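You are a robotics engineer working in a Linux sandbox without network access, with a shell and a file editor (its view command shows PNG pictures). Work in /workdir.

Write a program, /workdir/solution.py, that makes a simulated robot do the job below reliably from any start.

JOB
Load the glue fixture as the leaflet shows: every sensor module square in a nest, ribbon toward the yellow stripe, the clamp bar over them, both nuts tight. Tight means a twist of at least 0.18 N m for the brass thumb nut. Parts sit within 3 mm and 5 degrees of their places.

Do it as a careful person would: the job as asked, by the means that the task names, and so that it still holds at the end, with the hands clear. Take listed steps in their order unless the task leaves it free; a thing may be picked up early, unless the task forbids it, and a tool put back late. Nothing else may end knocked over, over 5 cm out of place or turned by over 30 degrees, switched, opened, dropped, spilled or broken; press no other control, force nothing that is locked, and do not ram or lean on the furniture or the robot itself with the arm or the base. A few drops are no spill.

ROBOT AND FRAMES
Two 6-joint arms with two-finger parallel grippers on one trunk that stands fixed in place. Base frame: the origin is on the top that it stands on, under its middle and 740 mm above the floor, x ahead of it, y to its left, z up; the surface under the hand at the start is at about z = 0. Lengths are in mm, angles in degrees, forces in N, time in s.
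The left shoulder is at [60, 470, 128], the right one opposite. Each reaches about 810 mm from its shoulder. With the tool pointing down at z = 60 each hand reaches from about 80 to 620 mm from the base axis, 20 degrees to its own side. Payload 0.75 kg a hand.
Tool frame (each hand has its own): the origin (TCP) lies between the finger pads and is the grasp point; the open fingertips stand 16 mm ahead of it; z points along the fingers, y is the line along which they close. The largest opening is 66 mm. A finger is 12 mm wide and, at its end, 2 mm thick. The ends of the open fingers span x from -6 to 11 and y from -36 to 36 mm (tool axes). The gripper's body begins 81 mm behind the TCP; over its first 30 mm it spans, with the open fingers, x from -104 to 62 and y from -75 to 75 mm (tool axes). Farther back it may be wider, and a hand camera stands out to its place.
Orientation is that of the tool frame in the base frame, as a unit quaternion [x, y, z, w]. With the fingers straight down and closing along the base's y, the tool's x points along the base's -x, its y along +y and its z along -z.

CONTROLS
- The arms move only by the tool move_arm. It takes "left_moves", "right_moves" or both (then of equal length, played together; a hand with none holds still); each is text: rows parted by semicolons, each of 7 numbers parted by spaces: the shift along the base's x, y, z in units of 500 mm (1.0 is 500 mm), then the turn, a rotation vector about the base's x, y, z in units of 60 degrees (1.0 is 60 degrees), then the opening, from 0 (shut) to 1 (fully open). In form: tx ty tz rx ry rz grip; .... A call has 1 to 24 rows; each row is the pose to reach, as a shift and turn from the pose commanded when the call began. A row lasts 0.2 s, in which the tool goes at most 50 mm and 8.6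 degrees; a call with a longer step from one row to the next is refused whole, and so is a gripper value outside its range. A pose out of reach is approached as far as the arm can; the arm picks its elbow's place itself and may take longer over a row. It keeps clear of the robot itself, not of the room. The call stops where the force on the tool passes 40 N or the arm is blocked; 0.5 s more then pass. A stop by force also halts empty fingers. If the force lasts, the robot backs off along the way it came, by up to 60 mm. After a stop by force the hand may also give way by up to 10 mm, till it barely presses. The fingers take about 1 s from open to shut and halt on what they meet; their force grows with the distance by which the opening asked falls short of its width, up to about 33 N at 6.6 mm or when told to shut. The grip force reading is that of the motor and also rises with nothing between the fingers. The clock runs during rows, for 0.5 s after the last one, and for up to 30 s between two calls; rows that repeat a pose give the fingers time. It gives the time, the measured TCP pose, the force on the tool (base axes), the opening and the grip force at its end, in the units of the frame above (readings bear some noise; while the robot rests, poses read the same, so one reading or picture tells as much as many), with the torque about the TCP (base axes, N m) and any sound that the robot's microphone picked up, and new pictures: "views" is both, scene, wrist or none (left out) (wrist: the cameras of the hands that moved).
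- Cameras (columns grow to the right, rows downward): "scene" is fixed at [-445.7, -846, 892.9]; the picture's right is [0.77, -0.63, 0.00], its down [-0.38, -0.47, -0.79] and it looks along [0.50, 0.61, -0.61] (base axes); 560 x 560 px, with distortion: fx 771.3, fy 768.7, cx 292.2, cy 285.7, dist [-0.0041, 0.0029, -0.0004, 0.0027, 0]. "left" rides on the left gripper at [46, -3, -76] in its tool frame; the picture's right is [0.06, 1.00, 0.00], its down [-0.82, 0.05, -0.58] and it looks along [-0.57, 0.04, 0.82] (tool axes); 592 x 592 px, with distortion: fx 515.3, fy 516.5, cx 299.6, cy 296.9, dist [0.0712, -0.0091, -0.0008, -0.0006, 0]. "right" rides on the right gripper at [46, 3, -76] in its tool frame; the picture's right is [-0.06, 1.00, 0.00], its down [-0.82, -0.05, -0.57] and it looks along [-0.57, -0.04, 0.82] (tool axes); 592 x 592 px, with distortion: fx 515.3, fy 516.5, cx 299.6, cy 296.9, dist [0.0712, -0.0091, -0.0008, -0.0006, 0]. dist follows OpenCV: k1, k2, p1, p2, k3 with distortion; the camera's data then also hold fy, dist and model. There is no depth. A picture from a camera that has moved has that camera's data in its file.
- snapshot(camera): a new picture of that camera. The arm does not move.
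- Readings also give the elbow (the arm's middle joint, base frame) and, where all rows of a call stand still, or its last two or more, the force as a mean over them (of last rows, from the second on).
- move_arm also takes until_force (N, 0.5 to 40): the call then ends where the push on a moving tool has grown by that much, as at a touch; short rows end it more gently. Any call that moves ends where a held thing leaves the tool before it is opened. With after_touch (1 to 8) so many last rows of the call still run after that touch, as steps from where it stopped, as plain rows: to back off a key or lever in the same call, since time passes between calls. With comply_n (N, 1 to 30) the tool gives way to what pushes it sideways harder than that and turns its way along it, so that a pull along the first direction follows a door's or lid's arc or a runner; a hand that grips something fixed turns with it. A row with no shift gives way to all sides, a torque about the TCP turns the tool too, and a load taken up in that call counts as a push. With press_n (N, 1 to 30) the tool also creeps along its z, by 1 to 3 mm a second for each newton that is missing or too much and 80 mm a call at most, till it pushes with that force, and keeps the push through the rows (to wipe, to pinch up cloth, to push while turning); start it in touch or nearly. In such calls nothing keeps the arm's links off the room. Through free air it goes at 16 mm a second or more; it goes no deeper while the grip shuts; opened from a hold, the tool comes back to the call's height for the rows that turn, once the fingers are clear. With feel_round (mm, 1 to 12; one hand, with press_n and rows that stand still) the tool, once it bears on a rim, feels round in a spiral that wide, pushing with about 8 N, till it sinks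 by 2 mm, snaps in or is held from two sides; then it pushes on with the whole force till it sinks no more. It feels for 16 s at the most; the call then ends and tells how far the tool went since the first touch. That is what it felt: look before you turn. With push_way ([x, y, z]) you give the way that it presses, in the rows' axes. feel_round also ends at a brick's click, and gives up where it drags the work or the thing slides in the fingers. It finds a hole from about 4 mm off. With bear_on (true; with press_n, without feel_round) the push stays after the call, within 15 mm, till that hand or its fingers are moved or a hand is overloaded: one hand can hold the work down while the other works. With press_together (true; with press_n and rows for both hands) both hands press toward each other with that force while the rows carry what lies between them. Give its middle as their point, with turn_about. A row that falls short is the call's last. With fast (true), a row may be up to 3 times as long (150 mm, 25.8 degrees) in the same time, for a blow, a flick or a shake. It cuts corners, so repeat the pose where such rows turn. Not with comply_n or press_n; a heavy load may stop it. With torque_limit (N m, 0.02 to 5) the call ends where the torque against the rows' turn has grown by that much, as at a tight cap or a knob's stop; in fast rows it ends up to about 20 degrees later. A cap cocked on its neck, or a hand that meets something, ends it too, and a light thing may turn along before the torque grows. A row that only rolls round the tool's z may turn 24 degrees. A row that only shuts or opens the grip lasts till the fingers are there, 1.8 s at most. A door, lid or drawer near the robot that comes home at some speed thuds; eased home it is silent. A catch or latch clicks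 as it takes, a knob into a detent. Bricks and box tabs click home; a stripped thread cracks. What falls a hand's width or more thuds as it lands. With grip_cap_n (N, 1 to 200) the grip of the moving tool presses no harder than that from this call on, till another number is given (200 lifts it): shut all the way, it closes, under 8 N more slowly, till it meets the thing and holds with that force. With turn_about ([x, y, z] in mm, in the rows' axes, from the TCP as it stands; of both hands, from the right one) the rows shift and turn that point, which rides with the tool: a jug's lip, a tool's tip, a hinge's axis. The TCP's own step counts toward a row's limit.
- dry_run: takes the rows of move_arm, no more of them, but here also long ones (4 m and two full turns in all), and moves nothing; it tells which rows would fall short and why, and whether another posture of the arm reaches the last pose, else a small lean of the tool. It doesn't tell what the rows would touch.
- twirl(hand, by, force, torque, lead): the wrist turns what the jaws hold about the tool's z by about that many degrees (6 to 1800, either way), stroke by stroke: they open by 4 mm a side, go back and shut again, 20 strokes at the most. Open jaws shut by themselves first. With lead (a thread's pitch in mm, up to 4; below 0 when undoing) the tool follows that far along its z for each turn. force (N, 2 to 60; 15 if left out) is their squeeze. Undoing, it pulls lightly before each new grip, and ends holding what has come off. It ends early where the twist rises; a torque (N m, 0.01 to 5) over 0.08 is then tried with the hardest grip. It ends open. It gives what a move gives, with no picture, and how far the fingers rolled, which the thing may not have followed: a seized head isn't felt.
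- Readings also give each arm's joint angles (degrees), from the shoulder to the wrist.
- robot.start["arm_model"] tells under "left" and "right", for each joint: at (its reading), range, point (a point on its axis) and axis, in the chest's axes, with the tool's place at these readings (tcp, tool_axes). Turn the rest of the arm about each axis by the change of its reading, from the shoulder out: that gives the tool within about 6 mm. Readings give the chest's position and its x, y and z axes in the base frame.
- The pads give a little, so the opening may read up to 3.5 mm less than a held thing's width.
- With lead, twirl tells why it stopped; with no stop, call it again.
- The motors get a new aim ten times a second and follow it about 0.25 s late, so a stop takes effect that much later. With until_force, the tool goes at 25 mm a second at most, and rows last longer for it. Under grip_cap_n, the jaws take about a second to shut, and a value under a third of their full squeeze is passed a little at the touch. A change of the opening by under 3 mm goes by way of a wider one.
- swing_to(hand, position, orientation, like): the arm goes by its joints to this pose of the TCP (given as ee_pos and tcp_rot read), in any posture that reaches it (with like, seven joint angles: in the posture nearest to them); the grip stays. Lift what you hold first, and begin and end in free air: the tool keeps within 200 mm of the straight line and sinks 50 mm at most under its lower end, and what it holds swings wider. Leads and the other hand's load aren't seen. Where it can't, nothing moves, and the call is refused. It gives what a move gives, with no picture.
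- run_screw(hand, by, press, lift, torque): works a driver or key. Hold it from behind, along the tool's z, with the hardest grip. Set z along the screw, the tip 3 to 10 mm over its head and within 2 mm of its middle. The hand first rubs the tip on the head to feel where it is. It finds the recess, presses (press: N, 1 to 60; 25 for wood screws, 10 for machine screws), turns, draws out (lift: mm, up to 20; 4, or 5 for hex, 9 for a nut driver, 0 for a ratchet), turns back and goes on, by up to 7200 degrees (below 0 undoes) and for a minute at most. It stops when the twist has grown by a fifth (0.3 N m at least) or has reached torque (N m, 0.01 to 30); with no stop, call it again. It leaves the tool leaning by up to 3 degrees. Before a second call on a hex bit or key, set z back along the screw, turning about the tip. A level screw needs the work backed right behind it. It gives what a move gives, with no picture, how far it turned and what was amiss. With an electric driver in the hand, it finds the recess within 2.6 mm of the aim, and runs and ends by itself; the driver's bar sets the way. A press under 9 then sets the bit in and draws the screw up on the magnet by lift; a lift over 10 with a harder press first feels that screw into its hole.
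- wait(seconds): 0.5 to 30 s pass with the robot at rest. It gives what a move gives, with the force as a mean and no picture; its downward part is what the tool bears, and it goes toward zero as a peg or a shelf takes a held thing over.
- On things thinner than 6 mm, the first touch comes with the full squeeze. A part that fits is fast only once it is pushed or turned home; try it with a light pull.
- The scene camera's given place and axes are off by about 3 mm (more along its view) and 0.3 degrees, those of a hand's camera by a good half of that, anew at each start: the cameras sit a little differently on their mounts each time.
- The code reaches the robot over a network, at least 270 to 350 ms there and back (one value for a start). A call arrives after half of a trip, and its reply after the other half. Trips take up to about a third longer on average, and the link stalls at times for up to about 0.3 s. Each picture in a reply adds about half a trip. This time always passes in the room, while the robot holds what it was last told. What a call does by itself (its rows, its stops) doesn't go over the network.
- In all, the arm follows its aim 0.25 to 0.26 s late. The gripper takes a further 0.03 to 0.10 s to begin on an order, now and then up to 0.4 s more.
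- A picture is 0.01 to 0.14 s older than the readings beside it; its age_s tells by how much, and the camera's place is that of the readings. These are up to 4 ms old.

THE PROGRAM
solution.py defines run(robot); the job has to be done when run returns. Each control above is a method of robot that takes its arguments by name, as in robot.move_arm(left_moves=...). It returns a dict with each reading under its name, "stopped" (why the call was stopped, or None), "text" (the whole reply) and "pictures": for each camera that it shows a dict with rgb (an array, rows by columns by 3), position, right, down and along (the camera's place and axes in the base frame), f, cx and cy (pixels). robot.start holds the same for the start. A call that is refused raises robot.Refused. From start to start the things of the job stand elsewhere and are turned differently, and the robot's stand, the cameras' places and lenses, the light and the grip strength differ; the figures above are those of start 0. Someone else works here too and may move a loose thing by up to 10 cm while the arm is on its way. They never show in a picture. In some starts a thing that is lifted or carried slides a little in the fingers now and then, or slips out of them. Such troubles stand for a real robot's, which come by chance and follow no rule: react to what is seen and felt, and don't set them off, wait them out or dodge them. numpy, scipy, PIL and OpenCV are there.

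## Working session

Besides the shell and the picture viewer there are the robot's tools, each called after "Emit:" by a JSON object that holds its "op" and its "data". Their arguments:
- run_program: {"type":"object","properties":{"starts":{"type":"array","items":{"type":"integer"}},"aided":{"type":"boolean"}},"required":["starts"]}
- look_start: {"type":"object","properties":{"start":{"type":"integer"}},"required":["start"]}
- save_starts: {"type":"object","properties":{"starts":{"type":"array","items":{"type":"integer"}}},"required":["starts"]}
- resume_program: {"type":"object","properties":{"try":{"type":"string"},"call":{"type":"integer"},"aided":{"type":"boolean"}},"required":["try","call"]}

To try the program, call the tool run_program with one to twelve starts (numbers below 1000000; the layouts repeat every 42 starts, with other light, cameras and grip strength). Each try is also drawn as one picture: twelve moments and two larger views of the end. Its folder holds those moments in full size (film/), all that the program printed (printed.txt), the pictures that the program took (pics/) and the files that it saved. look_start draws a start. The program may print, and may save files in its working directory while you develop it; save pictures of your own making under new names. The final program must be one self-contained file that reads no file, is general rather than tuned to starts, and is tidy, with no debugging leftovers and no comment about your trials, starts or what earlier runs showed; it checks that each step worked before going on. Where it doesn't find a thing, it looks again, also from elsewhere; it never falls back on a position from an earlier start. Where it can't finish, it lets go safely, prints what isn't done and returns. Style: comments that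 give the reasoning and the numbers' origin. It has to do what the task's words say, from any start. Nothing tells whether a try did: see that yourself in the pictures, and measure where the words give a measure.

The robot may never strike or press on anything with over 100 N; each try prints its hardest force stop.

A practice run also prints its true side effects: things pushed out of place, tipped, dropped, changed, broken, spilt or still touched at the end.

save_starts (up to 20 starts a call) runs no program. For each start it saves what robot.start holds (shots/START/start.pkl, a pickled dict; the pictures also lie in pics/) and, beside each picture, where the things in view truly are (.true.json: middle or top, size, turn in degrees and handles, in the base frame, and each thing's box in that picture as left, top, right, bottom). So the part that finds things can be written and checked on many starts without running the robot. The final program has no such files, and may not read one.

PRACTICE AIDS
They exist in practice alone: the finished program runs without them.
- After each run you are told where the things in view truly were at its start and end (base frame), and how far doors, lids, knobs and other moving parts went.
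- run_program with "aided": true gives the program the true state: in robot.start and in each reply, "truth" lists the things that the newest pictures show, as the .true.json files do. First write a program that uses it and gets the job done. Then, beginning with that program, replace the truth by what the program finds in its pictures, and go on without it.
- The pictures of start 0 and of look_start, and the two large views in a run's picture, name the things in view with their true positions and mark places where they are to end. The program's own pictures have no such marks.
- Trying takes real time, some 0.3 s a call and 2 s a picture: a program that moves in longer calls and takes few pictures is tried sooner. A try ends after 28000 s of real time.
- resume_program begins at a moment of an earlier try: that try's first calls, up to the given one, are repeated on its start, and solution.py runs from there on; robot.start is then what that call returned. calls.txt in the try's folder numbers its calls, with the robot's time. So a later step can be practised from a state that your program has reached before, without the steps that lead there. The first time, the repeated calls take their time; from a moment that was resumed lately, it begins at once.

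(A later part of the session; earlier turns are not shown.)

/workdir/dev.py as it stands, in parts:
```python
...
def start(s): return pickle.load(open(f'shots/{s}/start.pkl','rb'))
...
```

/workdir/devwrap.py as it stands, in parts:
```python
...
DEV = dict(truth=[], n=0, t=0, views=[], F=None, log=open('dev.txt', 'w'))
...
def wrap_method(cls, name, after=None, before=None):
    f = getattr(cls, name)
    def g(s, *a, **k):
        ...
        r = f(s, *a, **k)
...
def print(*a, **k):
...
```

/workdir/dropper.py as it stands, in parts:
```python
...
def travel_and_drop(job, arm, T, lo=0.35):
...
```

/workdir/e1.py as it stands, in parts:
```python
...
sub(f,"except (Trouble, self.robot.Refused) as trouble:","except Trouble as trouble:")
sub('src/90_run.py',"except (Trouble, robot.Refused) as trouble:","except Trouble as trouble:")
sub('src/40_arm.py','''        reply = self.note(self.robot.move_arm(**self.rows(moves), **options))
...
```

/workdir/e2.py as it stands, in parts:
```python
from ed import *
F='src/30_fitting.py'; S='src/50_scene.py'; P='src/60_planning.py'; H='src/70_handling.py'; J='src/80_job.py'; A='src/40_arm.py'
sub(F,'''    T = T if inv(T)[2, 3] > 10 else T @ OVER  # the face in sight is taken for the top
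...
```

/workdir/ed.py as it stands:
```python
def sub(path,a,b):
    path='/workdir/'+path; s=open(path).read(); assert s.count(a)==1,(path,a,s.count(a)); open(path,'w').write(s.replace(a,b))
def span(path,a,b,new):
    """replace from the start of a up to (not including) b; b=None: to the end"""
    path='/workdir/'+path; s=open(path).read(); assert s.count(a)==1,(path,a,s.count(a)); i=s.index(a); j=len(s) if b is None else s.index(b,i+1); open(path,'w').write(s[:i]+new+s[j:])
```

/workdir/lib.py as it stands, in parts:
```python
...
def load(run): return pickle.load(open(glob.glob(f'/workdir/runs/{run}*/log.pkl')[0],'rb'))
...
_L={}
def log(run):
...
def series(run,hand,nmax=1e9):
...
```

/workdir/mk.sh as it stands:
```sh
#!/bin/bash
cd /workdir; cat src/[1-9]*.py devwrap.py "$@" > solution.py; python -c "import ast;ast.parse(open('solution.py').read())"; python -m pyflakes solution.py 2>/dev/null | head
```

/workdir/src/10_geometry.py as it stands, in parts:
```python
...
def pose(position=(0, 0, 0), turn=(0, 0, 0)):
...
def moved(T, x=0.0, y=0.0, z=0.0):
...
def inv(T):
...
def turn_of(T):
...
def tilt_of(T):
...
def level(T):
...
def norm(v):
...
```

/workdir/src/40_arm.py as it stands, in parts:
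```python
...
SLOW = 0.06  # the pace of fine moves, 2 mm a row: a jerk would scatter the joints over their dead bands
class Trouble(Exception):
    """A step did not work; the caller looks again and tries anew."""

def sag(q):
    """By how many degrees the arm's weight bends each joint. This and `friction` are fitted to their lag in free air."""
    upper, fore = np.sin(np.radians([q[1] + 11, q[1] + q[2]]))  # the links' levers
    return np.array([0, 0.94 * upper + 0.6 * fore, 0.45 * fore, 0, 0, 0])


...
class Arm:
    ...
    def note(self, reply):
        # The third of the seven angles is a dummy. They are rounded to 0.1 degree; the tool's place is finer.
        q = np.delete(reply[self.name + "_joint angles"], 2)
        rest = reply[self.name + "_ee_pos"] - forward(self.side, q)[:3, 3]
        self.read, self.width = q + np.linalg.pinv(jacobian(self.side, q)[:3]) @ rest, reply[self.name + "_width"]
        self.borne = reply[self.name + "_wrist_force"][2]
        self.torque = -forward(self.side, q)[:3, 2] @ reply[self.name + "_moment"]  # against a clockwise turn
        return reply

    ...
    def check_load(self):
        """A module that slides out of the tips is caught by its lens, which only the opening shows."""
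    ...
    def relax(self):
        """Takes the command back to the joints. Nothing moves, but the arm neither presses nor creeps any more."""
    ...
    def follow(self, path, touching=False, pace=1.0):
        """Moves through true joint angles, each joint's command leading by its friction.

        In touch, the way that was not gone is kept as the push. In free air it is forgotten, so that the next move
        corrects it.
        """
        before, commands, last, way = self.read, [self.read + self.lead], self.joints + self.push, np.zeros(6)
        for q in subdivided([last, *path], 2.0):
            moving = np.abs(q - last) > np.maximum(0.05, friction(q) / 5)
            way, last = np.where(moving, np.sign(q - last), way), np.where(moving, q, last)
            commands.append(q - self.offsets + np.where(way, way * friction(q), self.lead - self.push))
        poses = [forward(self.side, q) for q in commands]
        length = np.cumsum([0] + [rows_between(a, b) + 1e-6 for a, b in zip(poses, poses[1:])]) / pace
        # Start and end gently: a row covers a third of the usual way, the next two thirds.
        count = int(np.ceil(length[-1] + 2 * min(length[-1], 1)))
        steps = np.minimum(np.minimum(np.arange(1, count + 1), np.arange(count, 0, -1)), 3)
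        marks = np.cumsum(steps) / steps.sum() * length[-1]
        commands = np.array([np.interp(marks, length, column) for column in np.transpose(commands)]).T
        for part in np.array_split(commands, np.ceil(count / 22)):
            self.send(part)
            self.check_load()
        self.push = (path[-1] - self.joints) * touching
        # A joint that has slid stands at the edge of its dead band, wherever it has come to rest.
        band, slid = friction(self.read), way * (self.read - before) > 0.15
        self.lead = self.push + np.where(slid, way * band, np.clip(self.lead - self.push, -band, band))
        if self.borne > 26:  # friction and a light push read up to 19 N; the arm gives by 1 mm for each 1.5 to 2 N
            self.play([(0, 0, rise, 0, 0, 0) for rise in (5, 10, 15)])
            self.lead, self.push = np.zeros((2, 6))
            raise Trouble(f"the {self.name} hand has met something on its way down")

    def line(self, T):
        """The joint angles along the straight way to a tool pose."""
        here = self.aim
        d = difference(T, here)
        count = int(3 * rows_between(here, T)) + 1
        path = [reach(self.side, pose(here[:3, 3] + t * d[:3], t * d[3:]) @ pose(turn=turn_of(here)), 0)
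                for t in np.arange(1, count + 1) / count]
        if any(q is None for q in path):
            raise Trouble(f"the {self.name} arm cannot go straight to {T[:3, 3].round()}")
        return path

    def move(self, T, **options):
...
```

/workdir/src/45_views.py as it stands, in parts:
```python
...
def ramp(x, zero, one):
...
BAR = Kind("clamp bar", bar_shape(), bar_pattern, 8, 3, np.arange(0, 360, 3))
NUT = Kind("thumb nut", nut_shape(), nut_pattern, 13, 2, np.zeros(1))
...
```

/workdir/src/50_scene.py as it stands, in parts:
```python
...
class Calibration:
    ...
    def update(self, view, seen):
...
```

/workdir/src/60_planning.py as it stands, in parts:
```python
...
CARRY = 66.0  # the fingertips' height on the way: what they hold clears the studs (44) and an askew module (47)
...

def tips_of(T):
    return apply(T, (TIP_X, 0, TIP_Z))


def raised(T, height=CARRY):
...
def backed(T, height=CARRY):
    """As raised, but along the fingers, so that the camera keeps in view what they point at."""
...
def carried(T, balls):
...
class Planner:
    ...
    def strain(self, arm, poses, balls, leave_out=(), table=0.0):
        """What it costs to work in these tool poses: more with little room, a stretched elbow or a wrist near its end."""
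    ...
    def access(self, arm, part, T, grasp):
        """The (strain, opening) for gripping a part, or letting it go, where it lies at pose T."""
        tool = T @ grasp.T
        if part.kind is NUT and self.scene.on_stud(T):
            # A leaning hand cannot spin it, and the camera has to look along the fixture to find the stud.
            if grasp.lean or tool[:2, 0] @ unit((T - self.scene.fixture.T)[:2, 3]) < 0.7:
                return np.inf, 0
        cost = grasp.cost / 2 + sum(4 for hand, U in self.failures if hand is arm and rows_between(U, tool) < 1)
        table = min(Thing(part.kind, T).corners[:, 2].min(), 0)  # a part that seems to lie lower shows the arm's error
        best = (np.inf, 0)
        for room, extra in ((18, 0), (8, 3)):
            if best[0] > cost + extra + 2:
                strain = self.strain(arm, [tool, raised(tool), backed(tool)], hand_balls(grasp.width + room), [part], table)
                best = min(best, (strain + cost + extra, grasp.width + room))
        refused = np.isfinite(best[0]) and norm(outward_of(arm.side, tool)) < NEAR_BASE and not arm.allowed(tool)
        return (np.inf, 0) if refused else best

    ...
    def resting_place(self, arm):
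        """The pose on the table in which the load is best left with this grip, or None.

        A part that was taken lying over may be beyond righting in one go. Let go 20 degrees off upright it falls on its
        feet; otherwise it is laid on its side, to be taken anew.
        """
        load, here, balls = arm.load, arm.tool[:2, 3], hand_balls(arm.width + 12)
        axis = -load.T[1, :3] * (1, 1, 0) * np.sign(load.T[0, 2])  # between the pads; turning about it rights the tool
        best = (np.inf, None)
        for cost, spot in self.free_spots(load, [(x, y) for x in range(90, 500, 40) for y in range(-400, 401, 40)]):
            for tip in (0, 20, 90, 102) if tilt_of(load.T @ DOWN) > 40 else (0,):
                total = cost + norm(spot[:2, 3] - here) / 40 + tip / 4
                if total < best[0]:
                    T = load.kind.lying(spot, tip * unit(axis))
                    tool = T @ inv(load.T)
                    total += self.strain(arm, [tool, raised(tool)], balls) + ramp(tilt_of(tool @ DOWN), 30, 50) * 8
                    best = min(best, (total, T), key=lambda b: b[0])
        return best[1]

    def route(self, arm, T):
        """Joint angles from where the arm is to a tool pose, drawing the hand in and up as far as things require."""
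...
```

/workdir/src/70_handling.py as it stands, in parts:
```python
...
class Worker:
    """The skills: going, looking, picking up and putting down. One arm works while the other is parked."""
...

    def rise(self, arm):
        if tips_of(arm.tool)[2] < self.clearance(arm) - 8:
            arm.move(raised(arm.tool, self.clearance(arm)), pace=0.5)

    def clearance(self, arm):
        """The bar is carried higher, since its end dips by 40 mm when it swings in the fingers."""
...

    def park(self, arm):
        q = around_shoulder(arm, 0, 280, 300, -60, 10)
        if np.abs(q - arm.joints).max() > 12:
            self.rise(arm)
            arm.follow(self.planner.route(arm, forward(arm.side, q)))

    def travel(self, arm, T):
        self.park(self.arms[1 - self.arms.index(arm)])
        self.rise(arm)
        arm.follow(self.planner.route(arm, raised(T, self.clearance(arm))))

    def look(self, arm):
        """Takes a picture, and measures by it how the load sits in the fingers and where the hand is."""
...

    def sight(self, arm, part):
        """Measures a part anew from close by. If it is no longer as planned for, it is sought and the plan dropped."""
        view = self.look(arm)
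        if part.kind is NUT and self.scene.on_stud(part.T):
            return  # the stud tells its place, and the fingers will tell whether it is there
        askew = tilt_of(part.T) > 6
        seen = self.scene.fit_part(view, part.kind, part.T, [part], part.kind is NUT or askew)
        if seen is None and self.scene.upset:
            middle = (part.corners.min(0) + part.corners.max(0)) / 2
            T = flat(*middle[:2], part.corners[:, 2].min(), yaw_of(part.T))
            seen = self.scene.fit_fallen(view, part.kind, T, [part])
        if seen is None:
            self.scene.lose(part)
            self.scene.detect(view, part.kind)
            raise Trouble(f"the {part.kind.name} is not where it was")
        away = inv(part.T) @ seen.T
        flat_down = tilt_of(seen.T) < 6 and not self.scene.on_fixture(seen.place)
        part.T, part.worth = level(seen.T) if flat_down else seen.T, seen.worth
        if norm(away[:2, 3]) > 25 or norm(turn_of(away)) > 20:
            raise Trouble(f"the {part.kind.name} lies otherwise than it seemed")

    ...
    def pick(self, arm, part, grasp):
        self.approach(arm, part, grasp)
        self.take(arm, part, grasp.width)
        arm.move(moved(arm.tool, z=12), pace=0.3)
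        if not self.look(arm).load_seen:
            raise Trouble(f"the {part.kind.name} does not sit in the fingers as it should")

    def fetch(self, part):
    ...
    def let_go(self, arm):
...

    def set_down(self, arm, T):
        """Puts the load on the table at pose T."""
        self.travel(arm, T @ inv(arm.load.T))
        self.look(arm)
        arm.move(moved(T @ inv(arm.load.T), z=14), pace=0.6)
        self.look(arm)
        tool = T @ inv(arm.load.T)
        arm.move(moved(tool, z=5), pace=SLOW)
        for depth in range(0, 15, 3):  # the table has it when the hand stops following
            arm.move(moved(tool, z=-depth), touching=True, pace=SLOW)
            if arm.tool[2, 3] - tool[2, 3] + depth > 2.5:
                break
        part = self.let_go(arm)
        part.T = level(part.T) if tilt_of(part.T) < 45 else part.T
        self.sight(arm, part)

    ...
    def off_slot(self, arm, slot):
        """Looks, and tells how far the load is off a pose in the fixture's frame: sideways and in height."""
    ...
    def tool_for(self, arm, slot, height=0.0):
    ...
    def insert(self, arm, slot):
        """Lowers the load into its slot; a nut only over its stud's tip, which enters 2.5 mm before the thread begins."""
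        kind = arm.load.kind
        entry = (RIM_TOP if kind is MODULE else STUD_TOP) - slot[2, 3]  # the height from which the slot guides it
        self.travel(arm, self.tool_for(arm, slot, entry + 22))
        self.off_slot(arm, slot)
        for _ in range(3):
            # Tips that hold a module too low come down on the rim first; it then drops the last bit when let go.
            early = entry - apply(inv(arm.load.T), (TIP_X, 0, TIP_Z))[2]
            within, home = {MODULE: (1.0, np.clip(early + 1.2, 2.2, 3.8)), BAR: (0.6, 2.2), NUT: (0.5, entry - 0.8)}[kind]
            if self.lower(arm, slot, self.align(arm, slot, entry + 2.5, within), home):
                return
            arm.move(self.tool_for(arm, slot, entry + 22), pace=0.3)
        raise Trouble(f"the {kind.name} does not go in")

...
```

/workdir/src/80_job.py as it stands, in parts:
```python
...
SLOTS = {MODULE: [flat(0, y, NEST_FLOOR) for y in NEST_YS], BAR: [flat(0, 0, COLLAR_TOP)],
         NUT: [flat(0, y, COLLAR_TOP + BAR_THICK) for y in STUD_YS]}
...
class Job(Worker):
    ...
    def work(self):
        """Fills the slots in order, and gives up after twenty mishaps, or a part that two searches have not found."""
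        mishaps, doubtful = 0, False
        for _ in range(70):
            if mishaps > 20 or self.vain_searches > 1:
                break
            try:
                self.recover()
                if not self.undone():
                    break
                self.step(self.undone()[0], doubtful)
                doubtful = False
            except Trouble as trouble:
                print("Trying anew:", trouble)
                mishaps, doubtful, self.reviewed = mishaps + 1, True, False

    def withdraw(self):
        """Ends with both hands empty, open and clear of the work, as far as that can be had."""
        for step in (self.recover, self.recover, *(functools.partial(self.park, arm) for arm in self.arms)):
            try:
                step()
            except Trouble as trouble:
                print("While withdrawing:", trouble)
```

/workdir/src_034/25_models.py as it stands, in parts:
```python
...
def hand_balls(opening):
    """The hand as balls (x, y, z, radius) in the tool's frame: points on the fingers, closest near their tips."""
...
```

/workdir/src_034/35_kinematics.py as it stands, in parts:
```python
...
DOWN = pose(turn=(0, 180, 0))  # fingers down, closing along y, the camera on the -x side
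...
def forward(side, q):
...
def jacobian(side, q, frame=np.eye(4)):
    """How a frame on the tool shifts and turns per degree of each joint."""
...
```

```bash
cd /workdir; cat > t38.py <<'E'
from lib import *
import sys
L=log(sys.argv[1])
for n,h,rows,t,j,p,st,F in L['calls']:
    if int(sys.argv[2])<=n<=int(sys.argv[3]):
        side=1 if h=='left' else -1
        print(n,np.delete(j,2),np.array(p),turn_of(forward(side,np.delete(j,2))@DOWN))
        if len(sys.argv)>4 and n==int(sys.argv[4]): print((rows[:,:6]*np.repeat((500,60),3)).round(1))
for x in series(sys.argv[1],'right',int(sys.argv[3]))[-8:]: print(x[0],x[1],x[2],x[6][:3,3])
E
python t38.py 035_start29 199 207 203; python - <<'E'
import cv2,numpy as np,glob
f=sorted(glob.glob('/workdir/runs/035_start29/pics/*right.png'))[-4:]
print(f)
cv2.imwrite('/workdir/m.png',np.hstack([cv2.resize((255*(cv2.imread(x)/255.)**.7).astype(np.uint8),(450,450)) for x in f[1:]]))
E
```

```text
199 [ 41.4  -8.9 124.2  -0.9  76.4  -9.2] [ 244.5 -311.4  109.9] [-4.2  11.37 50.72]
200 [54.1 12.7 96.3  2.7 71.4 72.4] [ 291.3 -135.7  110.5] [  0.8    2.47 -19.17]
201 [ 66.6  33.   64.8   6.6  71.4 154.5] [257.5  41.6 111.5] [  8.7   10.88 -89.03]
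202 [ 66.6  33.   64.8   6.6  71.5 154.5] [257.6  41.7 111.5] [  8.59  10.84 -89.02]
203 [ 61.7  24.8  95.   27.7  33.7 131.3] [268.6  26.1  58.7] [ 25.87  25.57 -86.54]
[[  1.   -1.7   4.6   0.9  -0.2  -0.1]
 [  2.   -3.5   6.7   2.9  -0.5  -0.2]
 [  2.3  -3.5   1.    5.8  -0.5  -0.4]
 [  2.6  -3.6  -4.7   8.7  -0.7  -0.6]
 [  3.   -3.7 -10.4  11.6  -0.8  -0.7]
 [  3.4  -3.8 -16.1  14.5  -0.9  -0.9]
 [  3.9  -4.1 -21.8  17.4  -1.   -1.1]
 [  4.3  -4.3 -27.6  20.3  -1.1  -1.3]
 [  4.6  -4.4 -31.4  22.3  -1.2  -1.4]
 [  5.   -4.7 -33.4  23.2  -1.3  -1.5]]
204 [ 61.7  24.8  95.   27.8  33.6 131.3] [268.7  26.1  58.8] [ 25.97  25.65 -86.62]
205 [ 62.8  25.2  93.5  22.5  33.4 140.3] [270.   31.6  60.3] [ 26.31  24.37 -90.62]
206 [ 62.9  25.3  93.4  21.9  33.5 140.1] [270.   31.6  59.9] [ 26.3   23.82 -89.95]
207 [ 62.9  25.3  93.5  21.9  33.6 139.7] [270.4  30.6  59. ] [ 26.15  23.66 -89.58]
198 [ 41.74   0.93 131.82  -1.66  57.39  -7.59] [ 41.52   0.9  131.9   -1.19  59.07  -8.4 ] [ 249.45 -307.5    26.54]
199 [ 41.74  -9.34 124.08  -1.3   75.2   -8.43] [ 41.4   -8.94 124.16  -0.9   76.41  -9.2 ] [ 247.97 -308.16  111.17]
200 [54.12 13.05 95.76  2.88 70.59 73.06] [54.07 12.65 96.29  2.69 71.41 72.4 ] [ 293.74 -130.67  110.36]
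201 [ 66.61  32.69  65.11   7.36  69.58 155.05] [ 66.61  32.95  64.83   6.6   71.44 154.5 ] [257.62  47.31 113.92]
202 [ 66.61  32.69  65.11   7.36  69.58 155.05] [ 66.61  32.99  64.77   6.6   71.48 154.5 ] [257.62  47.31 113.92]
203 [ 62.78  23.47  94.49  31.52  31.29 131.44] [ 61.69  24.74  95.02  27.7   33.72 131.3 ] [262.57  42.65  80.5 ]
204 [ 62.78  23.47  94.49  31.52  31.29 131.44] [ 61.68  24.72  95.06  27.79  33.65 131.3 ] [262.57  42.65  80.5 ]
205 [ 65.65  25.24  91.54  25.34  30.34 143.17] [ 62.84  25.21  93.53  22.5   33.42 140.3 ] [252.54  60.35  79.48]
['/workdir/runs/035_start29/pics/224_right.png', '/workdir/runs/035_start29/pics/232_right.png', '/workdir/runs/035_start29/pics/236_right.png', '/workdir/runs/035_start29/pics/238_right.png']
```

View /workdir/m.png

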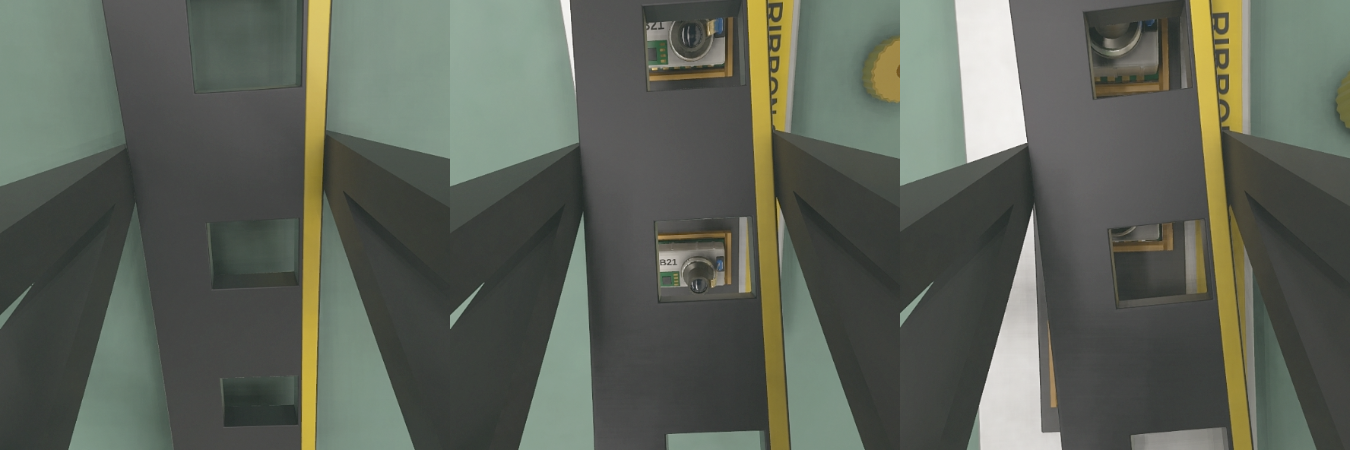

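```bash
cd /workdir; cat > t39.py <<'E'
from lib import *
import os
R=[]; FF=[]
for d in sorted(glob.glob('runs/03[45]_start*')):
    run=os.path.basename(d)
    L=log(run)
    for n,h,rows,t,j,p,st,F in L['calls']: FF.append((np.hypot(*F[:2]),F[2],n,run))
    for hand in ('left','right'):
        side=1 if hand=='left' else -1
        for n,c,q,dq,k,t,C,F in series(run,hand):
            if c is None or k<5 or q is None: continue
            T=forward(side,q)
            if T[2,3]<70: continue
            # gravity levers of unit weights at the wrist centre + z, x of the tool
            J0=jacobian(side,q,pose((0,0,-200)))[2]; Jz=jacobian(side,q,pose((0,0,-100)))[2]-J0; Jx=jacobian(side,q,pose((100,0,-200)))[2]-J0
            R.append((hash(run+hand)%10**6,q-c-sag(q),dq,-Jz/1.745,-Jx/1.745,q))
    _L.clear()
ids=np.array([r[0] for r in R]); lag,dq,Jz,Jx,Q=(np.array([r[k] for r in R]) for k in range(1,6))
U=np.unique(ids)
for j in range(6):
    m=np.abs(dq[:,j])>2
    A=np.c_[Jz[:,j],Jx[:,j],np.sign(dq[:,j]),np.ones(len(ids))][m]
    x,*_=np.linalg.lstsq(A,lag[m,j],rcond=None); r=lag[m,j]-A@x
    A0=A[:,2:]; x0,*_=np.linalg.lstsq(A0,lag[m,j],rcond=None)
    print(j,m.sum(),x,'rms %.2f -> %.2f'%((lag[m,j]-A0@x0).std(),r.std()),'lever range',Jz[m,j].min().round(2),Jz[m,j].max().round(2))
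FF.sort(reverse=True); print([(round(f[0]),f[2],f[3][4:]) for f in FF[:40]]); print(np.percentile([f[0] for f in FF],[50,90,99,99.9]))
E
python t39.py
```

```text
Traceback (most recent call last):
  File "/workdir/t39.py", line 17, in <module>
    _L.clear()
    ^^
NameError: name '_L' is not defined. Did you mean: 'L'?
```

```bash
cd /workdir; sed -i 's/^    _L.clear()/    import lib; lib._L.clear()/' t39.py; python t39.py
```

```text
0 652 [ 0.    0.   -0.13 -0.01] rms 0.26 -> 0.26 lever range -0.0 -0.0
1 794 [ 1.96 -0.01 -0.57 -0.46] rms 0.65 -> 0.46 lever range -0.42 0.59
2 784 [-1.86 -0.05 -0.49 -0.89] rms 0.82 -> 0.69 lever range -0.42 0.59
3 203 [ 0.59  0.07 -0.09  0.06] rms 0.24 -> 0.22 lever range -0.34 0.38
4 717 [ 0.72  0.09 -0.16  1.23] rms 0.57 -> 0.54 lever range -0.42 0.59
5 617 [ 0.   -0.67 -0.24 -0.3 ] rms 0.44 -> 0.44 lever range -0.0 -0.0
[(35, 205, 'start29'), (21, 307, 'start26'), (20, 305, 'start26'), (20, 192, 'start12'), (19, 263, 'start26'), (19, 265, 'start26'), (19, 195, 'start12'), (19, 278, 'start26'), (19, 193, 'start12'), (19, 194, 'start12'), (19, 300, 'start26'), (19, 349, 'start19'), (18, 508, 'start20'), (18, 135, 'start25'), (18, 268, 'start26'), (18, 507, 'start20'), (17, 506, 'start20'), (17, 443, 'start20'), (17, 365, 'start20'), (17, 525, 'start20'), (17, 464, 'start20'), (17, 366, 'start20'), (17, 451, 'start20'), (17, 288, 'start26'), (16, 485, 'start20'), (16, 215, 'start12'), (16, 191, 'start12'), (16, 454, 'start20'), (16, 297, 'start26'), (16, 348, 'start19'), (16, 463, 'start20'), (16, 339, 'start19'), (16, 429, 'start20'), (16, 276, 'start26'), (16, 316, 'start26'), (16, 261, 'start26'), (16, 264, 'start26'), (16, 423, 'start20'), (15, 516, 'start20'), (15, 343, 'start26')]
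[ 2.06  7.31 13.72 19.08]
```

```bash
cd /workdir; python - <<'E'
from ed import *
sub('src/40_arm.py','''        self.borne = reply[self.name + "_wrist_force"][2]
''','''        self.force = np.array(reply[self.name + "_wrist_force"])
''')
sub('src/40_arm.py','''            self.check_load()
        self.push = (path[-1] - self.joints) * touching
''','''            self.check_load()
        if self.force[2] > 26 or norm(self.force[:2]) > 28:  # friction and a light push read up to 21 N
            self.relax()
            raise Trouble(f"the {self.name} hand has met something")
        self.push = (path[-1] - self.joints) * touching
''')
span('src/40_arm.py','''        if self.borne > 26:''','''
    def line(''','')
sub('src/60_planning.py','''def tips_of(T):''','''def carry_height(kind):
    """The bar is carried higher, since one end dips by up to 60 mm when it swings in the fingers."""
    return CARRY + 50 if kind is BAR else CARRY


def tips_of(T):''')
sub('src/60_planning.py','''                strain = self.strain(arm, [tool, raised(tool), backed(tool)], hand_balls(grasp.width + room), [part], table)
''','''                strain = self.strain(arm, poses, hand_balls(grasp.width + room), [part], table)
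''')
sub('src/60_planning.py','''        best = (np.inf, 0)
        for room''','''        poses, best = [tool, raised(tool, carry_height(part.kind)), backed(tool)], (np.inf, 0)
        for room''')
sub('src/60_planning.py','''        A part that was taken lying over may be beyond righting in one go. Let go 20 degrees off upright it falls on its
        feet; otherwise it is laid on its side, to be taken anew.
''','''        A part that sits far askew in the fingers may be beyond righting in one go. Let go 20 degrees off upright it falls
        on its feet; otherwise it is laid on its side, to be taken anew. The fingertips may reach the table 4 mm before it.
''')
sub('src/60_planning.py','''for tip in (0, 20, 90, 102) if tilt_of(load.T @ DOWN) > 40 else (0,):''','''for tip in (0, 20, 90, 102):''')
sub('src/60_planning.py','''                    total += self.strain(arm, [tool, raised(tool)], balls) + ramp(tilt_of(tool @ DOWN), 30, 50) * 8
''','''                    total += self.strain(arm, [tool, raised(tool, carry_height(load.kind))], balls, table=-4)
                    total += ramp(tilt_of(tool @ DOWN), 30, 50) * 8
''')
span('src/70_handling.py','''    def rise(self, arm):''','''    def park(''','''    def aloft(self, arm, T):
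        """A tool pose raised to the height at which this arm's load is carried."""
        return raised(T, carry_height(arm.load and arm.load.kind))

    def rise(self, arm):
        if (self.aloft(arm, arm.tool) - arm.tool)[2, 3] > 8:
            arm.move(self.aloft(arm, arm.tool), pace=0.5)

''')
sub('src/70_handling.py','''self.planner.route(arm, raised(T, self.clearance(arm)))''','''self.planner.route(arm, self.aloft(arm, T))''')
span('src/70_handling.py','''    def set_down(self, arm, T):''','''        part.T = level(part.T) if''','''    def touch_down(self, arm, tool, depth, step):
        """Lowers the load below a tool pose till something bears it and the hand stops following, and lets go."""
        for below in range(0, depth, step):
            arm.move(moved(tool, z=-below), touching=True, pace=SLOW)
            if arm.tool[2, 3] - tool[2, 3] + below > step - 0.5:
                break
        return self.let_go(arm)

    def set_down(self, arm, T):
        """Puts the load on the table at pose T."""
        self.travel(arm, T @ inv(arm.load.T))
        self.look(arm)
        arm.move(moved(T @ inv(arm.load.T), z=14), pace=0.6)
        self.look(arm)
        tool = T @ inv(arm.load.T)
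        arm.move(moved(tool, z=5), pace=SLOW)
        part = self.touch_down(arm, tool, 15, 3)
''')
sub('src/70_handling.py','''        self.travel(arm, self.tool_for(arm, slot, entry + 22))
        self.off_slot(arm, slot)
        for _ in range(3):
''','''        self.travel(arm, self.tool_for(arm, slot, entry + 22))
        self.off_slot(arm, slot)
        if kind is BAR:
            # It comes down in stages, and is first levelled up here if it has swung, or its low end catches on a stud.
            for height in (self.aloft(arm, arm.tool)[2, 3] - self.tool_for(arm, slot)[2, 3], entry + 35):
                arm.move(self.tool_for(arm, slot, height), pace=0.4)
                self.off_slot(arm, slot)
        for _ in range(3):
''')
sub('src/80_job.py','''        for step in (self.recover, self.recover, *(functools.partial(self.park, arm) for arm in self.arms)):
            try:
                step()
            except Trouble as trouble:
''','''        def leave(arm):
            if arm.load:  # it could not be put aside, so it is lowered where it is
                self.touch_down(arm, arm.tool, 300, 8)
            self.park(arm)

        for step in (self.recover, self.recover, *(functools.partial(leave, arm) for arm in self.arms)):
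            try:
                step()
            except MISHAPS as trouble:
''')
sub('src/80_job.py','''            except Trouble as trouble:
                print("Trying anew:"''','''            except MISHAPS as trouble:
                print("Trying anew:"''')
sub('src/90_run.py','except Trouble as','except MISHAPS as')
sub('src/40_arm.py','''def sag(q):''','''MISHAPS = (Trouble, ValueError, cv2.error)  # the latter two come from a fit to a picture that shows next to nothing


def sag(q):''')
E
grep -n "borne\|clearance" src/*.py *.py | grep -v solution | head; ./show.sh 035_start25 30 46 | head -50; ./show.sh 035_start27 232 250 | head -50
```

```text
e2.py:166:        if tips_of(arm.tool)[2] < self.clearance(arm) - 8:
e2.py:167:            arm.move(raised(arm.tool, self.clearance(arm)), pace=0.5)
e2.py:169:    def clearance(self, arm):
e2.py:176:    def look''','''        arm.follow(self.planner.route(arm, raised(T, self.clearance(arm))))
[34 97s] fixture [211.3 -99.2 0. 0. 0. -0.2] 0.0
[34 97s] leaflet [402. -178. 0. 0. 0. 8.] 0.0
[34 97s] tray [213. 186. 0. 0. 0. 0.] 0.0
[34 97s] mod [319.7 129.6 0.3 0.1 0.8 -14.3] 7.940102327869783
[34 97s] mod [368.9 345.5 -1.6 -0.1 -0.3 -150.2] 7.856654160804575
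[34 97s] mod [322.7 1.7 0.4 -0. 0.9 45.] 9.96047552400787
[34 97s] mod [213.7 -125.2 19.7 0.8 -1. -81.2] 10.51627310409919
[34 97s] bar [326.9 -254. 4.1 0. -0.7 2.5] 16.714014183085336
[34 97s] nut [449.1 -451.1 -2. -0.2 -0. 0.] 5.477225575051661
[34 97s] nut [22.4 -284.2 0.8 -0.5 0.7 0.] 5.744562646538029
[34 97s] offsets [0.5 0.4 -0.4 -1.5 -0.7 0.4] [-0.6 0.1 -0.2 1.6 -0. 2.3]
[34 97s] PICK right mod [213.7 -125.2 19.7 0.8 -1. -81.2] lean 0 width 20.3
[37 136s] fixture 0.91/838 [0. -0.2 0.2 0.3 0. -0.3]
[37 136s] mod 0.94/205 moved [-0.4 -0.2 0.5 0.6 0.1 0.1] at [2.4 -25.7 20.3 0.6 -0.4 -80.9] true [2. -26. 19.5] yaw -81 tilt 0
[37 136s] mod 0.94/204 moved [-0. 0. 0. 0. -0. -0.] at [2.4 -25.7 20.3 0.6 -0.4 -80.9] true [2. -26. 19.5] yaw -81 tilt 0
[39 140s] fixture 0.91/840 [0.2 0.1 0. 0. 0.1 -0.1]
[39 140s] TROUBLE Trying anew: the mod is not where it was
[40 142s] SEARCH [array([213.4, -124.9, 20.3])]
[43 150s] fixture 0.96/1100 [-0.1 -0.7 0.3 -0.3 0. 0.2]
[43 150s] mod 0.77/109 moved [1.5 -0.4 1.9 -1.8 -8.8 -5.1] at [1.8 19.6 17.9 -8.1 -5.9 -89.6] true [2. 21. 18.5] yaw -90 tilt 8
[43 150s] mod 0.78/111 moved [0.4 -0. 0.9 0.3 -0.5 -0.1] at [1.8 19.3 18.9 -8.3 -6.5 -89.7] true [2. 21. 18.5] yaw -90 tilt 8
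[43 150s] mod 0.93/87 moved [-0.7 0.1 0.7 -0. 0.8 0.9] at [110.8 100.7 0.7 -0.3 0.7 46.2] true [111. 101. 0.5] yaw 46 tilt 0
[43 150s] mod 0.93/88 moved [-0.3 -0. 0.4 -0. 0.5 -0.] at [110.6 100.5 1.1 -0.5 1.2 46.2] true [111. 101. 0.5] yaw 46 tilt 0
[43 150s] mod 0.99/69 moved [0.1 -0.3 0.1 -0.7 -0.1 0.4] at [108.9 229.8 0.1 -0.7 -0. -14.4] true [109. 230. 0.5] yaw -14 tilt 0
[43 150s] mod 0.99/69 moved [-0. -0.2 0.2 -0.4 -0.1 -0.1] at [108.8 229.6 0.3 -1.2 -0. -14.5] true [109. 230. 0.5] yaw -14 tilt 0
[43 150s] PICK right mod [213.4 -79.6 18.9 -8.3 -6.5 -89.9] lean 0 width 20.3
[45 155s] fixture 0.95/907 [0.5 -0.5 0.1 -0.3 -0.3 -0.1]
[45 155s] mod 0.95/226 moved [0.9 0.2 0.7 -0.3 -8.2 -0.3] at [1.9 19.3 19.6 -6.7 -6.3 -89.9] true [2. 21. 18.5] yaw -90 tilt 8
[45 155s] mod 0.94/225 moved [0. -0. 0. -0. -0. 0.] at [1.9 19.3 19.6 -6.7 -6.2 -89.9] true [2. 21. 18.5] yaw -90 tilt 8
[232 440s] slow [0.1 0.3 -0.4 -0.2 0. -0.1]
[232 440s] nudge from [-0.1 0.1 -0.7 -0.1 -0.1 0.1]
[233 442s] settled [-0.4 -0.4 -0.9 -0.2 -0.1 -0.1]
[234 444s] opening 0 -> 45.5
[236 446s] bar 0.80/659 moved [0.1 -0.3 -0. -0.1 -0.4 0.] at [108.7 -337.3 9.5 0.6 0.2 177.5] true [109. -337. 10.] yaw 178 tilt 0
[236 446s] INSERT [0. 0. 28. 0. 0. 0.] q [50.7 22.3 102.6 -14.8 75.3 149.1]
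[240 459s] bar 0.84/684 moved [-0.1 0. -0.2 0. -0.1 0.] at [-0.3 -3.4 92.3 -0.2 -0.2 0.4] true [-1. -4. 92.] yaw 0 tilt 0
[240 459s] fixture 0.57/58 [-0.1 -2.1 1.9 1.8 0.9 0.]
[240 459s] fixture 0.77/63 [-4.5 0.4 -0.6 -0.2 0.1 -0.4]
[240 459s] TROUBLE Trying anew: the fixture does not show as it should
[241 461s] PUT ASIDE
[241 461s] SET DOWN [90. 120. 0. 0. 0. 0.3]
[243 466s] bar 0.76/625 moved [-0. -0. 0. 0.1 -0. 0.] at [-118.3 18.1 92.2 -0.2 -0.1 -0.] true [-119. 18. 92.] yaw 0 tilt 0
[243 466s] fixture 0.96/150 [1. -0.9 0.8 -0.4 -1.2 -0.]
[245 470s] bar 0.74/603 moved [-0. 0.2 -0.1 -0.1 0. -0.1] at [-119.6 19.9 13.7 0.2 0.3 -0.3] true [-120. 19. 14.] yaw 0 tilt 0
[246 472s] slow [0.2 1.3 0.7 0.1 0. -0.]
[247 474s] pushed [0.1 -1.6 -1.4 -0.3 -0. 0.1]
[248 476s] pushed [0.1 -2.4 -3. -0.7 -0.1 0.]
[250 479s] opening 58 -> 57.9
```

```bash
cd /workdir; python - <<'E'
from ed import *
span('src/70_handling.py','''        self.off_slot(arm, slot)
        if kind is BAR:''','''        for _ in range(3):
            # Tips''','''        if kind is BAR:  # it comes from higher up, where it hides the fixture
            self.see_load(arm)
            if tilt_of(arm.tool @ arm.load.T) > 4:  # levelled on the way down, its low end would catch on a stud
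                arm.move(self.aloft(arm, self.tool_for(arm, slot)), pace=0.4)
                self.see_load(arm)
            arm.move(self.tool_for(arm, slot, entry + 22), pace=0.5)
        self.off_slot(arm, slot)
''')
sub('src/70_handling.py','''        if not self.look(arm).load_seen:
            raise Trouble(f"the {part.kind.name} does not sit in the fingers as it should")
''','''        self.see_load(arm)
''')
sub('src/70_handling.py','''    def sight(self, arm, part):''','''    def see_load(self, arm):
        view = self.look(arm)
        if not view.load_seen:
            raise Trouble(f"the {arm.load.kind.name} does not sit in the fingers as it should")
        return view

    def sight(self, arm, part):''')
sub('src/70_handling.py','''        view = self.look(arm)
        if not view.load_seen or not view.located:
            raise Trouble(f"the {'fixture' if view.load_seen else arm.load.kind.name} does not show as it should")
''','''        if not self.see_load(arm).located:
            raise Trouble("the fixture does not show as it should")
''')
E
cat > inject.py <<'E'

# drop loads during real carries
_travel = Worker.travel
def travel(s, arm, T):
    plan = DEV.setdefault('plan', dict(PLAN))
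    if arm.load and plan.get(arm.load.kind.name, 0) > 0 and not DEV.get('aside'):
        plan[arm.load.kind.name] -= 1
        return travel_and_drop(s, arm, s.aloft(arm, T), LO)
    return _travel(s, arm, T)
Worker.travel = travel
wrap_method(Worker, 'put_aside', lambda *a: DEV.update(aside=0), lambda *a: DEV.update(aside=1))
wrap_method(Job, 'step', None, lambda *a: DEV.update(aside=0))
_survey0 = Job.survey
def survey(s):
    random.seed(str(s.robot.start['left_ee_pos']) + SEED); _survey0(s)
Job.survey = survey
E
cat > plan.py <<'E'
PLAN = {'sensor module': 2, 'clamp bar': 1, 'thumb nut': 0}; LO = 0.6; SEED = 'a'
SLOTS.pop(NUT)
E
./mk.sh dropper.py inject.py plan.py; grep -n "SLOTS" src/*.py | head -20
```

```text
src/80_job.py:5:SLOTS = {MODULE: [flat(0, y, NEST_FLOOR) for y in NEST_YS], BAR: [flat(0, 0, COLLAR_TOP)],
src/80_job.py:42:        for kind in SLOTS:
src/80_job.py:60:            return len(scene.all(kind)) < len(SLOTS[kind])
src/80_job.py:82:        return [slot for slot in SLOTS[kind] if not any(thing.placed for thing in self.scene.at(kind, F @ slot))]
src/80_job.py:156:        for slot in SLOTS[kind]:
src/80_job.py:179:        return [kind for kind in SLOTS if not self.scene.fixture or self.open_slots(kind)]
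```

Emit:
{"op": "run_program", "data": {"starts": [34,35,37,38,39,40,41,29], "aided": true}}

```text
start 34: the program ran to its end; ended at 868 s after 422 calls; force stops 1, the hardest at 40 N; side effects: none; picture: runs/036_start34/film.png
truly, at the start (base frame, mm): sensor module middle [409.0, 113.0, 14.0], turned 117.0 degrees; sensor module middle [89.0, 201.0, 14.0], turned -12.0 degrees; sensor module middle [227.0, 329.0, 14.0], turned -117.0 degrees; sensor module middle [262.0, -76.0, 33.0], turned -81.0 degrees; clamp bar middle [183.0, -303.0, 4.0], turned -70.0 degrees; brass thumb nut middle [381.0, 38.0, 8.0], turned -158.0 degrees; brass thumb nut middle [413.0, -24.0, 8.0], turned -11.0 degrees; leaflet middle [574.0, -68.0, 133.0], turned -93.0 degrees; blue carrier tray middle [287.0, 283.0, 4.0], turned -94.0 degrees
truly, at the end (base frame, mm): sensor module middle [260.0, -75.0, 30.0], turned 0.0 degrees; sensor module middle [260.0, -25.0, 30.0], turned 0.0 degrees; sensor module middle [260.0, 25.0, 30.0], turned 0.0 degrees; sensor module middle [261.0, -125.0, 30.0], turned 0.0 degrees; clamp bar middle [260.0, -51.0, 32.0], turned -90.0 degrees; brass thumb nut middle [381.0, 38.0, 8.0], turned -158.0 degrees; brass thumb nut middle [413.0, -24.0, 8.0], turned -11.0 degrees; blue carrier tray middle [287.0, 283.0, 4.0], turned -94.0 degrees
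Trying anew: dropped on purpose
Trying anew: dropped on purpose
Trying anew: the sensor module is not where it was
Trying anew: the right arm was stopped (stopped in row 1 (right hand): the force on the tool passed its limit at 40 N (the readings are from after the stop); the commanded pose is now the measured one)
Trying anew: dropped on purpose
Trying anew: there is no room to grip the clamp bar that way

start 35: the program ran to its end; ended at 932 s after 434 calls; force stops 0; side effects: none; picture: runs/036_start35/film.png
truly, at the start (base frame, mm): sensor module middle [140.0, 265.0, 14.0], turned 42.0 degrees; sensor module middle [381.0, 41.0, 14.0], turned 154.0 degrees; sensor module middle [83.0, 304.0, 14.0], turned 148.0 degrees; sensor module middle [262.0, 24.0, 33.0], turned -81.0 degrees; clamp bar middle [372.0, -294.0, 4.0], turned -90.0 degrees; brass thumb nut middle [301.0, -194.0, 8.0], turned 54.0 degrees; brass thumb nut middle [88.0, -49.0, 8.0], turned 135.0 degrees; blue carrier tray middle [260.0, 335.0, 4.0], turned -90.0 degrees; leaflet middle [575.0, 40.0, 133.0], turned -79.0 degrees
truly, at the end (base frame, mm): sensor module middle [259.0, 76.0, 30.0], turned 0.0 degrees; sensor module middle [261.0, 25.0, 30.0], turned 0.0 degrees; sensor module middle [260.0, 124.0, 30.0], turned 0.0 degrees; sensor module middle [259.0, -25.0, 30.0], turned 0.0 degrees; clamp bar middle [259.0, 50.0, 32.0], turned -90.0 degrees; brass thumb nut middle [301.0, -194.0, 8.0], turned 54.0 degrees; brass thumb nut middle [88.0, -49.0, 8.0], turned 135.0 degrees; blue carrier tray middle [260.0, 335.0, 4.0], turned -90.0 degrees
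Trying anew: dropped on purpose
Trying anew: dropped on purpose
Trying anew: the sensor module is not where it was
Trying anew: the sensor module is not where it was
Trying anew: the sensor module is not where it was
Trying anew: the sensor module is not where it was
Trying anew: dropped on purpose

start 37: the program ran to its end; ended at 1437 s after 661 calls; force stops 0; side effects: none; picture: runs/036_start37/film.png
truly, at the start (base frame, mm): sensor module middle [69.0, 299.0, 14.0], turned 39.0 degrees; sensor module middle [385.0, 236.0, 14.0], turned 62.0 degrees; sensor module middle [152.0, 45.0, 14.0], turned -126.0 degrees; sensor module middle [262.0, -76.0, 33.0], turned -81.0 degrees; clamp bar middle [370.0, -262.0, 4.0], turned 88.0 degrees; brass thumb nut middle [244.0, -376.0, 8.0], turned 86.0 degrees; brass thumb nut middle [200.0, -211.0, 8.0], turned 155.0 degrees; leaflet middle [536.0, -17.0, 133.0], turned -91.0 degrees; blue carrier tray middle [145.0, 144.0, 4.0], turned -122.0 degrees
truly, at the end (base frame, mm): sensor module middle [259.0, 25.0, 30.0], turned 0.0 degrees; sensor module middle [259.0, -25.0, 30.0], turned 0.0 degrees; sensor module middle [260.0, -75.0, 30.0], turned 0.0 degrees; sensor module middle [260.0, -125.0, 30.0], turned -1.0 degrees; clamp bar middle [374.0, -73.0, 4.0], turned -90.0 degrees; brass thumb nut middle [244.0, -376.0, 8.0], turned 86.0 degrees; brass thumb nut middle [200.0, -211.0, 8.0], turned 155.0 degrees
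Trying anew: dropped on purpose
Trying anew: dropped on purpose
Trying anew: the sensor module is not where it was
Trying anew: the sensor module is not where it was
Trying anew: there is no room to grip the sensor module that way
Trying anew: the sensor module is not where it was
Trying anew: there is no room to grip the sensor module that way
Trying anew: the sensor module is not where it was
Trying anew: dropped on purpose
Trying anew: the clamp bar is not where it was
Trying anew: the clamp bar is not where it was
Trying anew: the clamp bar is not where it was
Trying anew: the clamp bar is not where it was
Trying anew: the clamp bar is not where it was
Trying anew: the clamp bar does not sit in the fingers as it should
Trying anew: the clamp bar is not where it was
Trying anew: the clamp bar lies otherwise than it seemed
Trying anew: no hand can get at the clamp bar
Trying anew: no hand can get at the clamp bar
Trying anew: no hand can get at the clamp bar
Trying anew: no hand can get at the clamp bar
Not in place: clamp bar

start 38: the program ran to its end; ended at 770 s after 364 calls; force stops 0; side effects: none; picture: runs/036_start38/film.png
truly, at the start (base frame, mm): sensor module middle [343.0, 222.0, 14.0], turned -69.0 degrees; sensor module middle [354.0, -37.0, 14.0], turned -166.0 degrees; sensor module middle [175.0, 203.0, 14.0], turned -37.0 degrees; sensor module middle [262.0, 24.0, 33.0], turned -81.0 degrees; clamp bar middle [333.0, -339.0, 4.0], turned 93.0 degrees; brass thumb nut middle [119.0, -126.0, 8.0], turned -164.0 degrees; brass thumb nut middle [63.0, -175.0, 8.0], turned 129.0 degrees; leaflet middle [579.0, 59.0, 133.0], turned -101.0 degrees; blue carrier tray middle [260.0, 335.0, 4.0], turned -90.0 degrees
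truly, at the end (base frame, mm): sensor module middle [261.0, 124.0, 30.0], turned 0.0 degrees; sensor module middle [261.0, -24.0, 30.0], turned 0.0 degrees; sensor module middle [260.0, 75.0, 30.0], turned 0.0 degrees; sensor module middle [260.0, 25.0, 30.0], turned 0.0 degrees; clamp bar middle [260.0, 50.0, 32.0], turned -90.0 degrees; brass thumb nut middle [119.0, -126.0, 8.0], turned -164.0 degrees; brass thumb nut middle [63.0, -175.0, 8.0], turned 129.0 degrees; blue carrier tray middle [260.0, 335.0, 4.0], turned -90.0 degrees
Trying anew: dropped on purpose
Trying anew: dropped on purpose
Trying anew: dropped on purpose
Trying anew: the right hand has met something

start 39: the program ran to its end; ended at 778 s after 380 calls; force stops 0; side effects: none; picture: runs/036_start39/film.png
truly, at the start (base frame, mm): sensor module middle [126.0, 160.0, 14.0], turned -54.0 degrees; sensor module middle [382.0, 57.0, 14.0], turned 163.0 degrees; sensor module middle [117.0, 346.0, 14.0], turned -51.0 degrees; sensor module middle [260.0, -69.0, 33.0], turned -76.0 degrees; clamp bar middle [282.0, -485.0, 4.0], turned 147.0 degrees; brass thumb nut middle [71.0, -178.0, 8.0], turned 160.0 degrees; brass thumb nut middle [129.0, -152.0, 8.0], turned 124.0 degrees; blue carrier tray middle [260.0, 235.0, 4.0], turned -90.0 degrees; leaflet middle [572.0, -28.0, 133.0], turned -75.0 degrees
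truly, at the end (base frame, mm): sensor module middle [261.0, -26.0, 30.0], turned 0.0 degrees; sensor module middle [260.0, -75.0, 30.0], turned 0.0 degrees; sensor module middle [260.0, 25.0, 30.0], turned 0.0 degrees; sensor module middle [260.0, -125.0, 30.0], turned 0.0 degrees; clamp bar middle [261.0, -50.0, 32.0], turned -90.0 degrees; brass thumb nut middle [71.0, -178.0, 8.0], turned 160.0 degrees; brass thumb nut middle [129.0, -152.0, 8.0], turned 124.0 degrees; blue carrier tray middle [260.0, 235.0, 4.0], turned -90.0 degrees
Trying anew: dropped on purpose
Trying anew: dropped on purpose
Trying anew: dropped on purpose

start 40: the program ran to its end; ended at 718 s after 368 calls; force stops 0; side effects: none; picture: runs/036_start40/film.png
truly, at the start (base frame, mm): sensor module middle [400.0, 37.0, 14.0], turned 152.0 degrees; sensor module middle [369.0, 316.0, 14.0], turned -139.0 degrees; sensor module middle [141.0, 269.0, 14.0], turned -29.0 degrees; sensor module middle [262.0, 24.0, 33.0], turned -81.0 degrees; clamp bar middle [305.0, -305.0, 4.0], turned -155.0 degrees; brass thumb nut middle [192.0, -122.0, 8.0], turned 35.0 degrees; brass thumb nut middle [391.0, -61.0, 8.0], turned 26.0 degrees; leaflet middle [574.0, 114.0, 133.0], turned -78.0 degrees; blue carrier tray middle [260.0, 335.0, 4.0], turned -90.0 degrees
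truly, at the end (base frame, mm): sensor module middle [260.0, 26.0, 30.0], turned 0.0 degrees; sensor module middle [261.0, 124.0, 30.0], turned 0.0 degrees; sensor module middle [260.0, 75.0, 30.0], turned -1.0 degrees; sensor module middle [260.0, -26.0, 30.0], turned 0.0 degrees; clamp bar middle [260.0, 50.0, 32.0], turned -90.0 degrees; brass thumb nut middle [192.0, -122.0, 8.0], turned 35.0 degrees; brass thumb nut middle [391.0, -61.0, 8.0], turned 26.0 degrees; blue carrier tray middle [260.0, 335.0, 4.0], turned -90.0 degrees
Trying anew: dropped on purpose
Trying anew: dropped on purpose
Trying anew: dropped on purpose

start 41: the program ran to its end; ended at 234 s after 74 calls; force stops 0; side effects: none; picture: runs/036_start41/film.png
truly, at the start (base frame, mm): sensor module middle [361.0, 104.0, 14.0], turned 53.0 degrees; sensor module middle [433.0, 261.0, 14.0], turned 29.0 degrees; sensor module middle [34.0, 241.0, 14.0], turned 26.0 degrees; sensor module middle [260.0, 25.0, 33.0], turned -83.0 degrees; clamp bar middle [382.0, -299.0, 4.0], turned 59.0 degrees; brass thumb nut middle [418.0, 23.0, 8.0], turned -102.0 degrees; brass thumb nut middle [185.0, -30.0, 8.0], turned 69.0 degrees; leaflet middle [576.0, 88.0, 133.0], turned -91.0 degrees; blue carrier tray middle [260.0, 335.0, 4.0], turned -90.0 degrees
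truly, at the end (base frame, mm): sensor module middle [361.0, 104.0, 14.0], turned 53.0 degrees; sensor module middle [433.0, 261.0, 14.0], turned 29.0 degrees; sensor module middle [34.0, 241.0, 14.0], turned 26.0 degrees; sensor module middle [304.0, -17.0, 27.0], turned -17.0 degrees; clamp bar middle [382.0, -299.0, 4.0], turned 59.0 degrees; brass thumb nut middle [418.0, 23.0, 8.0], turned -102.0 degrees; brass thumb nut middle [185.0, -30.0, 8.0], turned 69.0 degrees; blue carrier tray middle [260.0, 335.0, 4.0], turned -90.0 degrees
Trying anew: dropped on purpose
Trying anew: dropped on purpose
Trying anew: no hand can get at the sensor module
Trying anew: no hand can get at the sensor module
Trying anew: no hand can get at the sensor module
Trying anew: no hand can get at the sensor module
Trying anew: no hand can get at the sensor module
Trying anew: no hand can get at the sensor module
Trying anew: no hand can get at the sensor module
Trying anew: no hand can get at the sensor module
Trying anew: no hand can get at the sensor module
Trying anew: no hand can get at the sensor module
Trying anew: no hand can get at the sensor module
Trying anew: no hand can get at the sensor module
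Trying anew: no hand can get at the sensor module
Trying anew: no hand can get at the sensor module
Trying anew: no hand can get at the sensor module
Trying anew: no hand can get at the sensor module
Trying anew: no hand can get at the sensor module
Trying anew: no hand can get at the sensor module
Trying anew: no hand can get at the sensor module
Not in place: sensor module, clamp bar

start 29: the program ran to its end; ended at 1657 s after 784 calls; force stops 0; side effects: none; picture: runs/036_start29/film.png
truly, at the start (base frame, mm): sensor module middle [412.0, 389.0, 14.0], turned -41.0 degrees; sensor module middle [94.0, 169.0, 14.0], turned -47.0 degrees; sensor module middle [335.0, 115.0, 14.0], turned 167.0 degrees; sensor module middle [261.0, 30.0, 33.0], turned -84.0 degrees; clamp bar middle [243.0, -319.0, 4.0], turned 51.0 degrees; brass thumb nut middle [351.0, 58.0, 8.0], turned -84.0 degrees; brass thumb nut middle [97.0, -8.0, 8.0], turned -130.0 degrees; blue carrier tray middle [260.0, 335.0, 4.0], turned -90.0 degrees; leaflet middle [564.0, 59.0, 133.0], turned -76.0 degrees
truly, at the end (base frame, mm): sensor module middle [260.0, 126.0, 30.0], turned 0.0 degrees; sensor module middle [260.0, 75.0, 30.0], turned 0.0 degrees; sensor module middle [259.0, 26.0, 30.0], turned 0.0 degrees; sensor module middle [260.0, -25.0, 30.0], turned 2.0 degrees; clamp bar middle [376.0, 37.0, 13.0], turned -89.0 degrees; brass thumb nut middle [347.0, 54.0, 8.0], turned -86.0 degrees; brass thumb nut middle [97.0, -8.0, 8.0], turned -130.0 degrees; blue carrier tray middle [260.0, 335.0, 4.0], turned -90.0 degrees
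Trying anew: dropped on purpose
Trying anew: dropped on purpose
Trying anew: the left hand has met something
Trying anew: the left hand has met something
Trying anew: the left hand has met something
Trying anew: the left hand has met something
Trying anew: the left hand has met something
Trying anew: the left hand has met something
Trying anew: the left hand has met something
Trying anew: the left hand has met something
Trying anew: the left hand has met something
Trying anew: the left hand has met something
Trying anew: the left hand has met something
Trying anew: the left hand has met something
Trying anew: the sensor module is not where it was
Trying anew: the sensor module is not where it was
Trying anew: dropped on purpose
Trying anew: the fingers did not shut on the clamp bar as they should
Trying anew: the clamp bar lies otherwise than it seemed
Trying anew: there is no room to grip the clamp bar that way
Trying anew: the clamp bar lies otherwise than it seemed
Not in place: clamp bar
```

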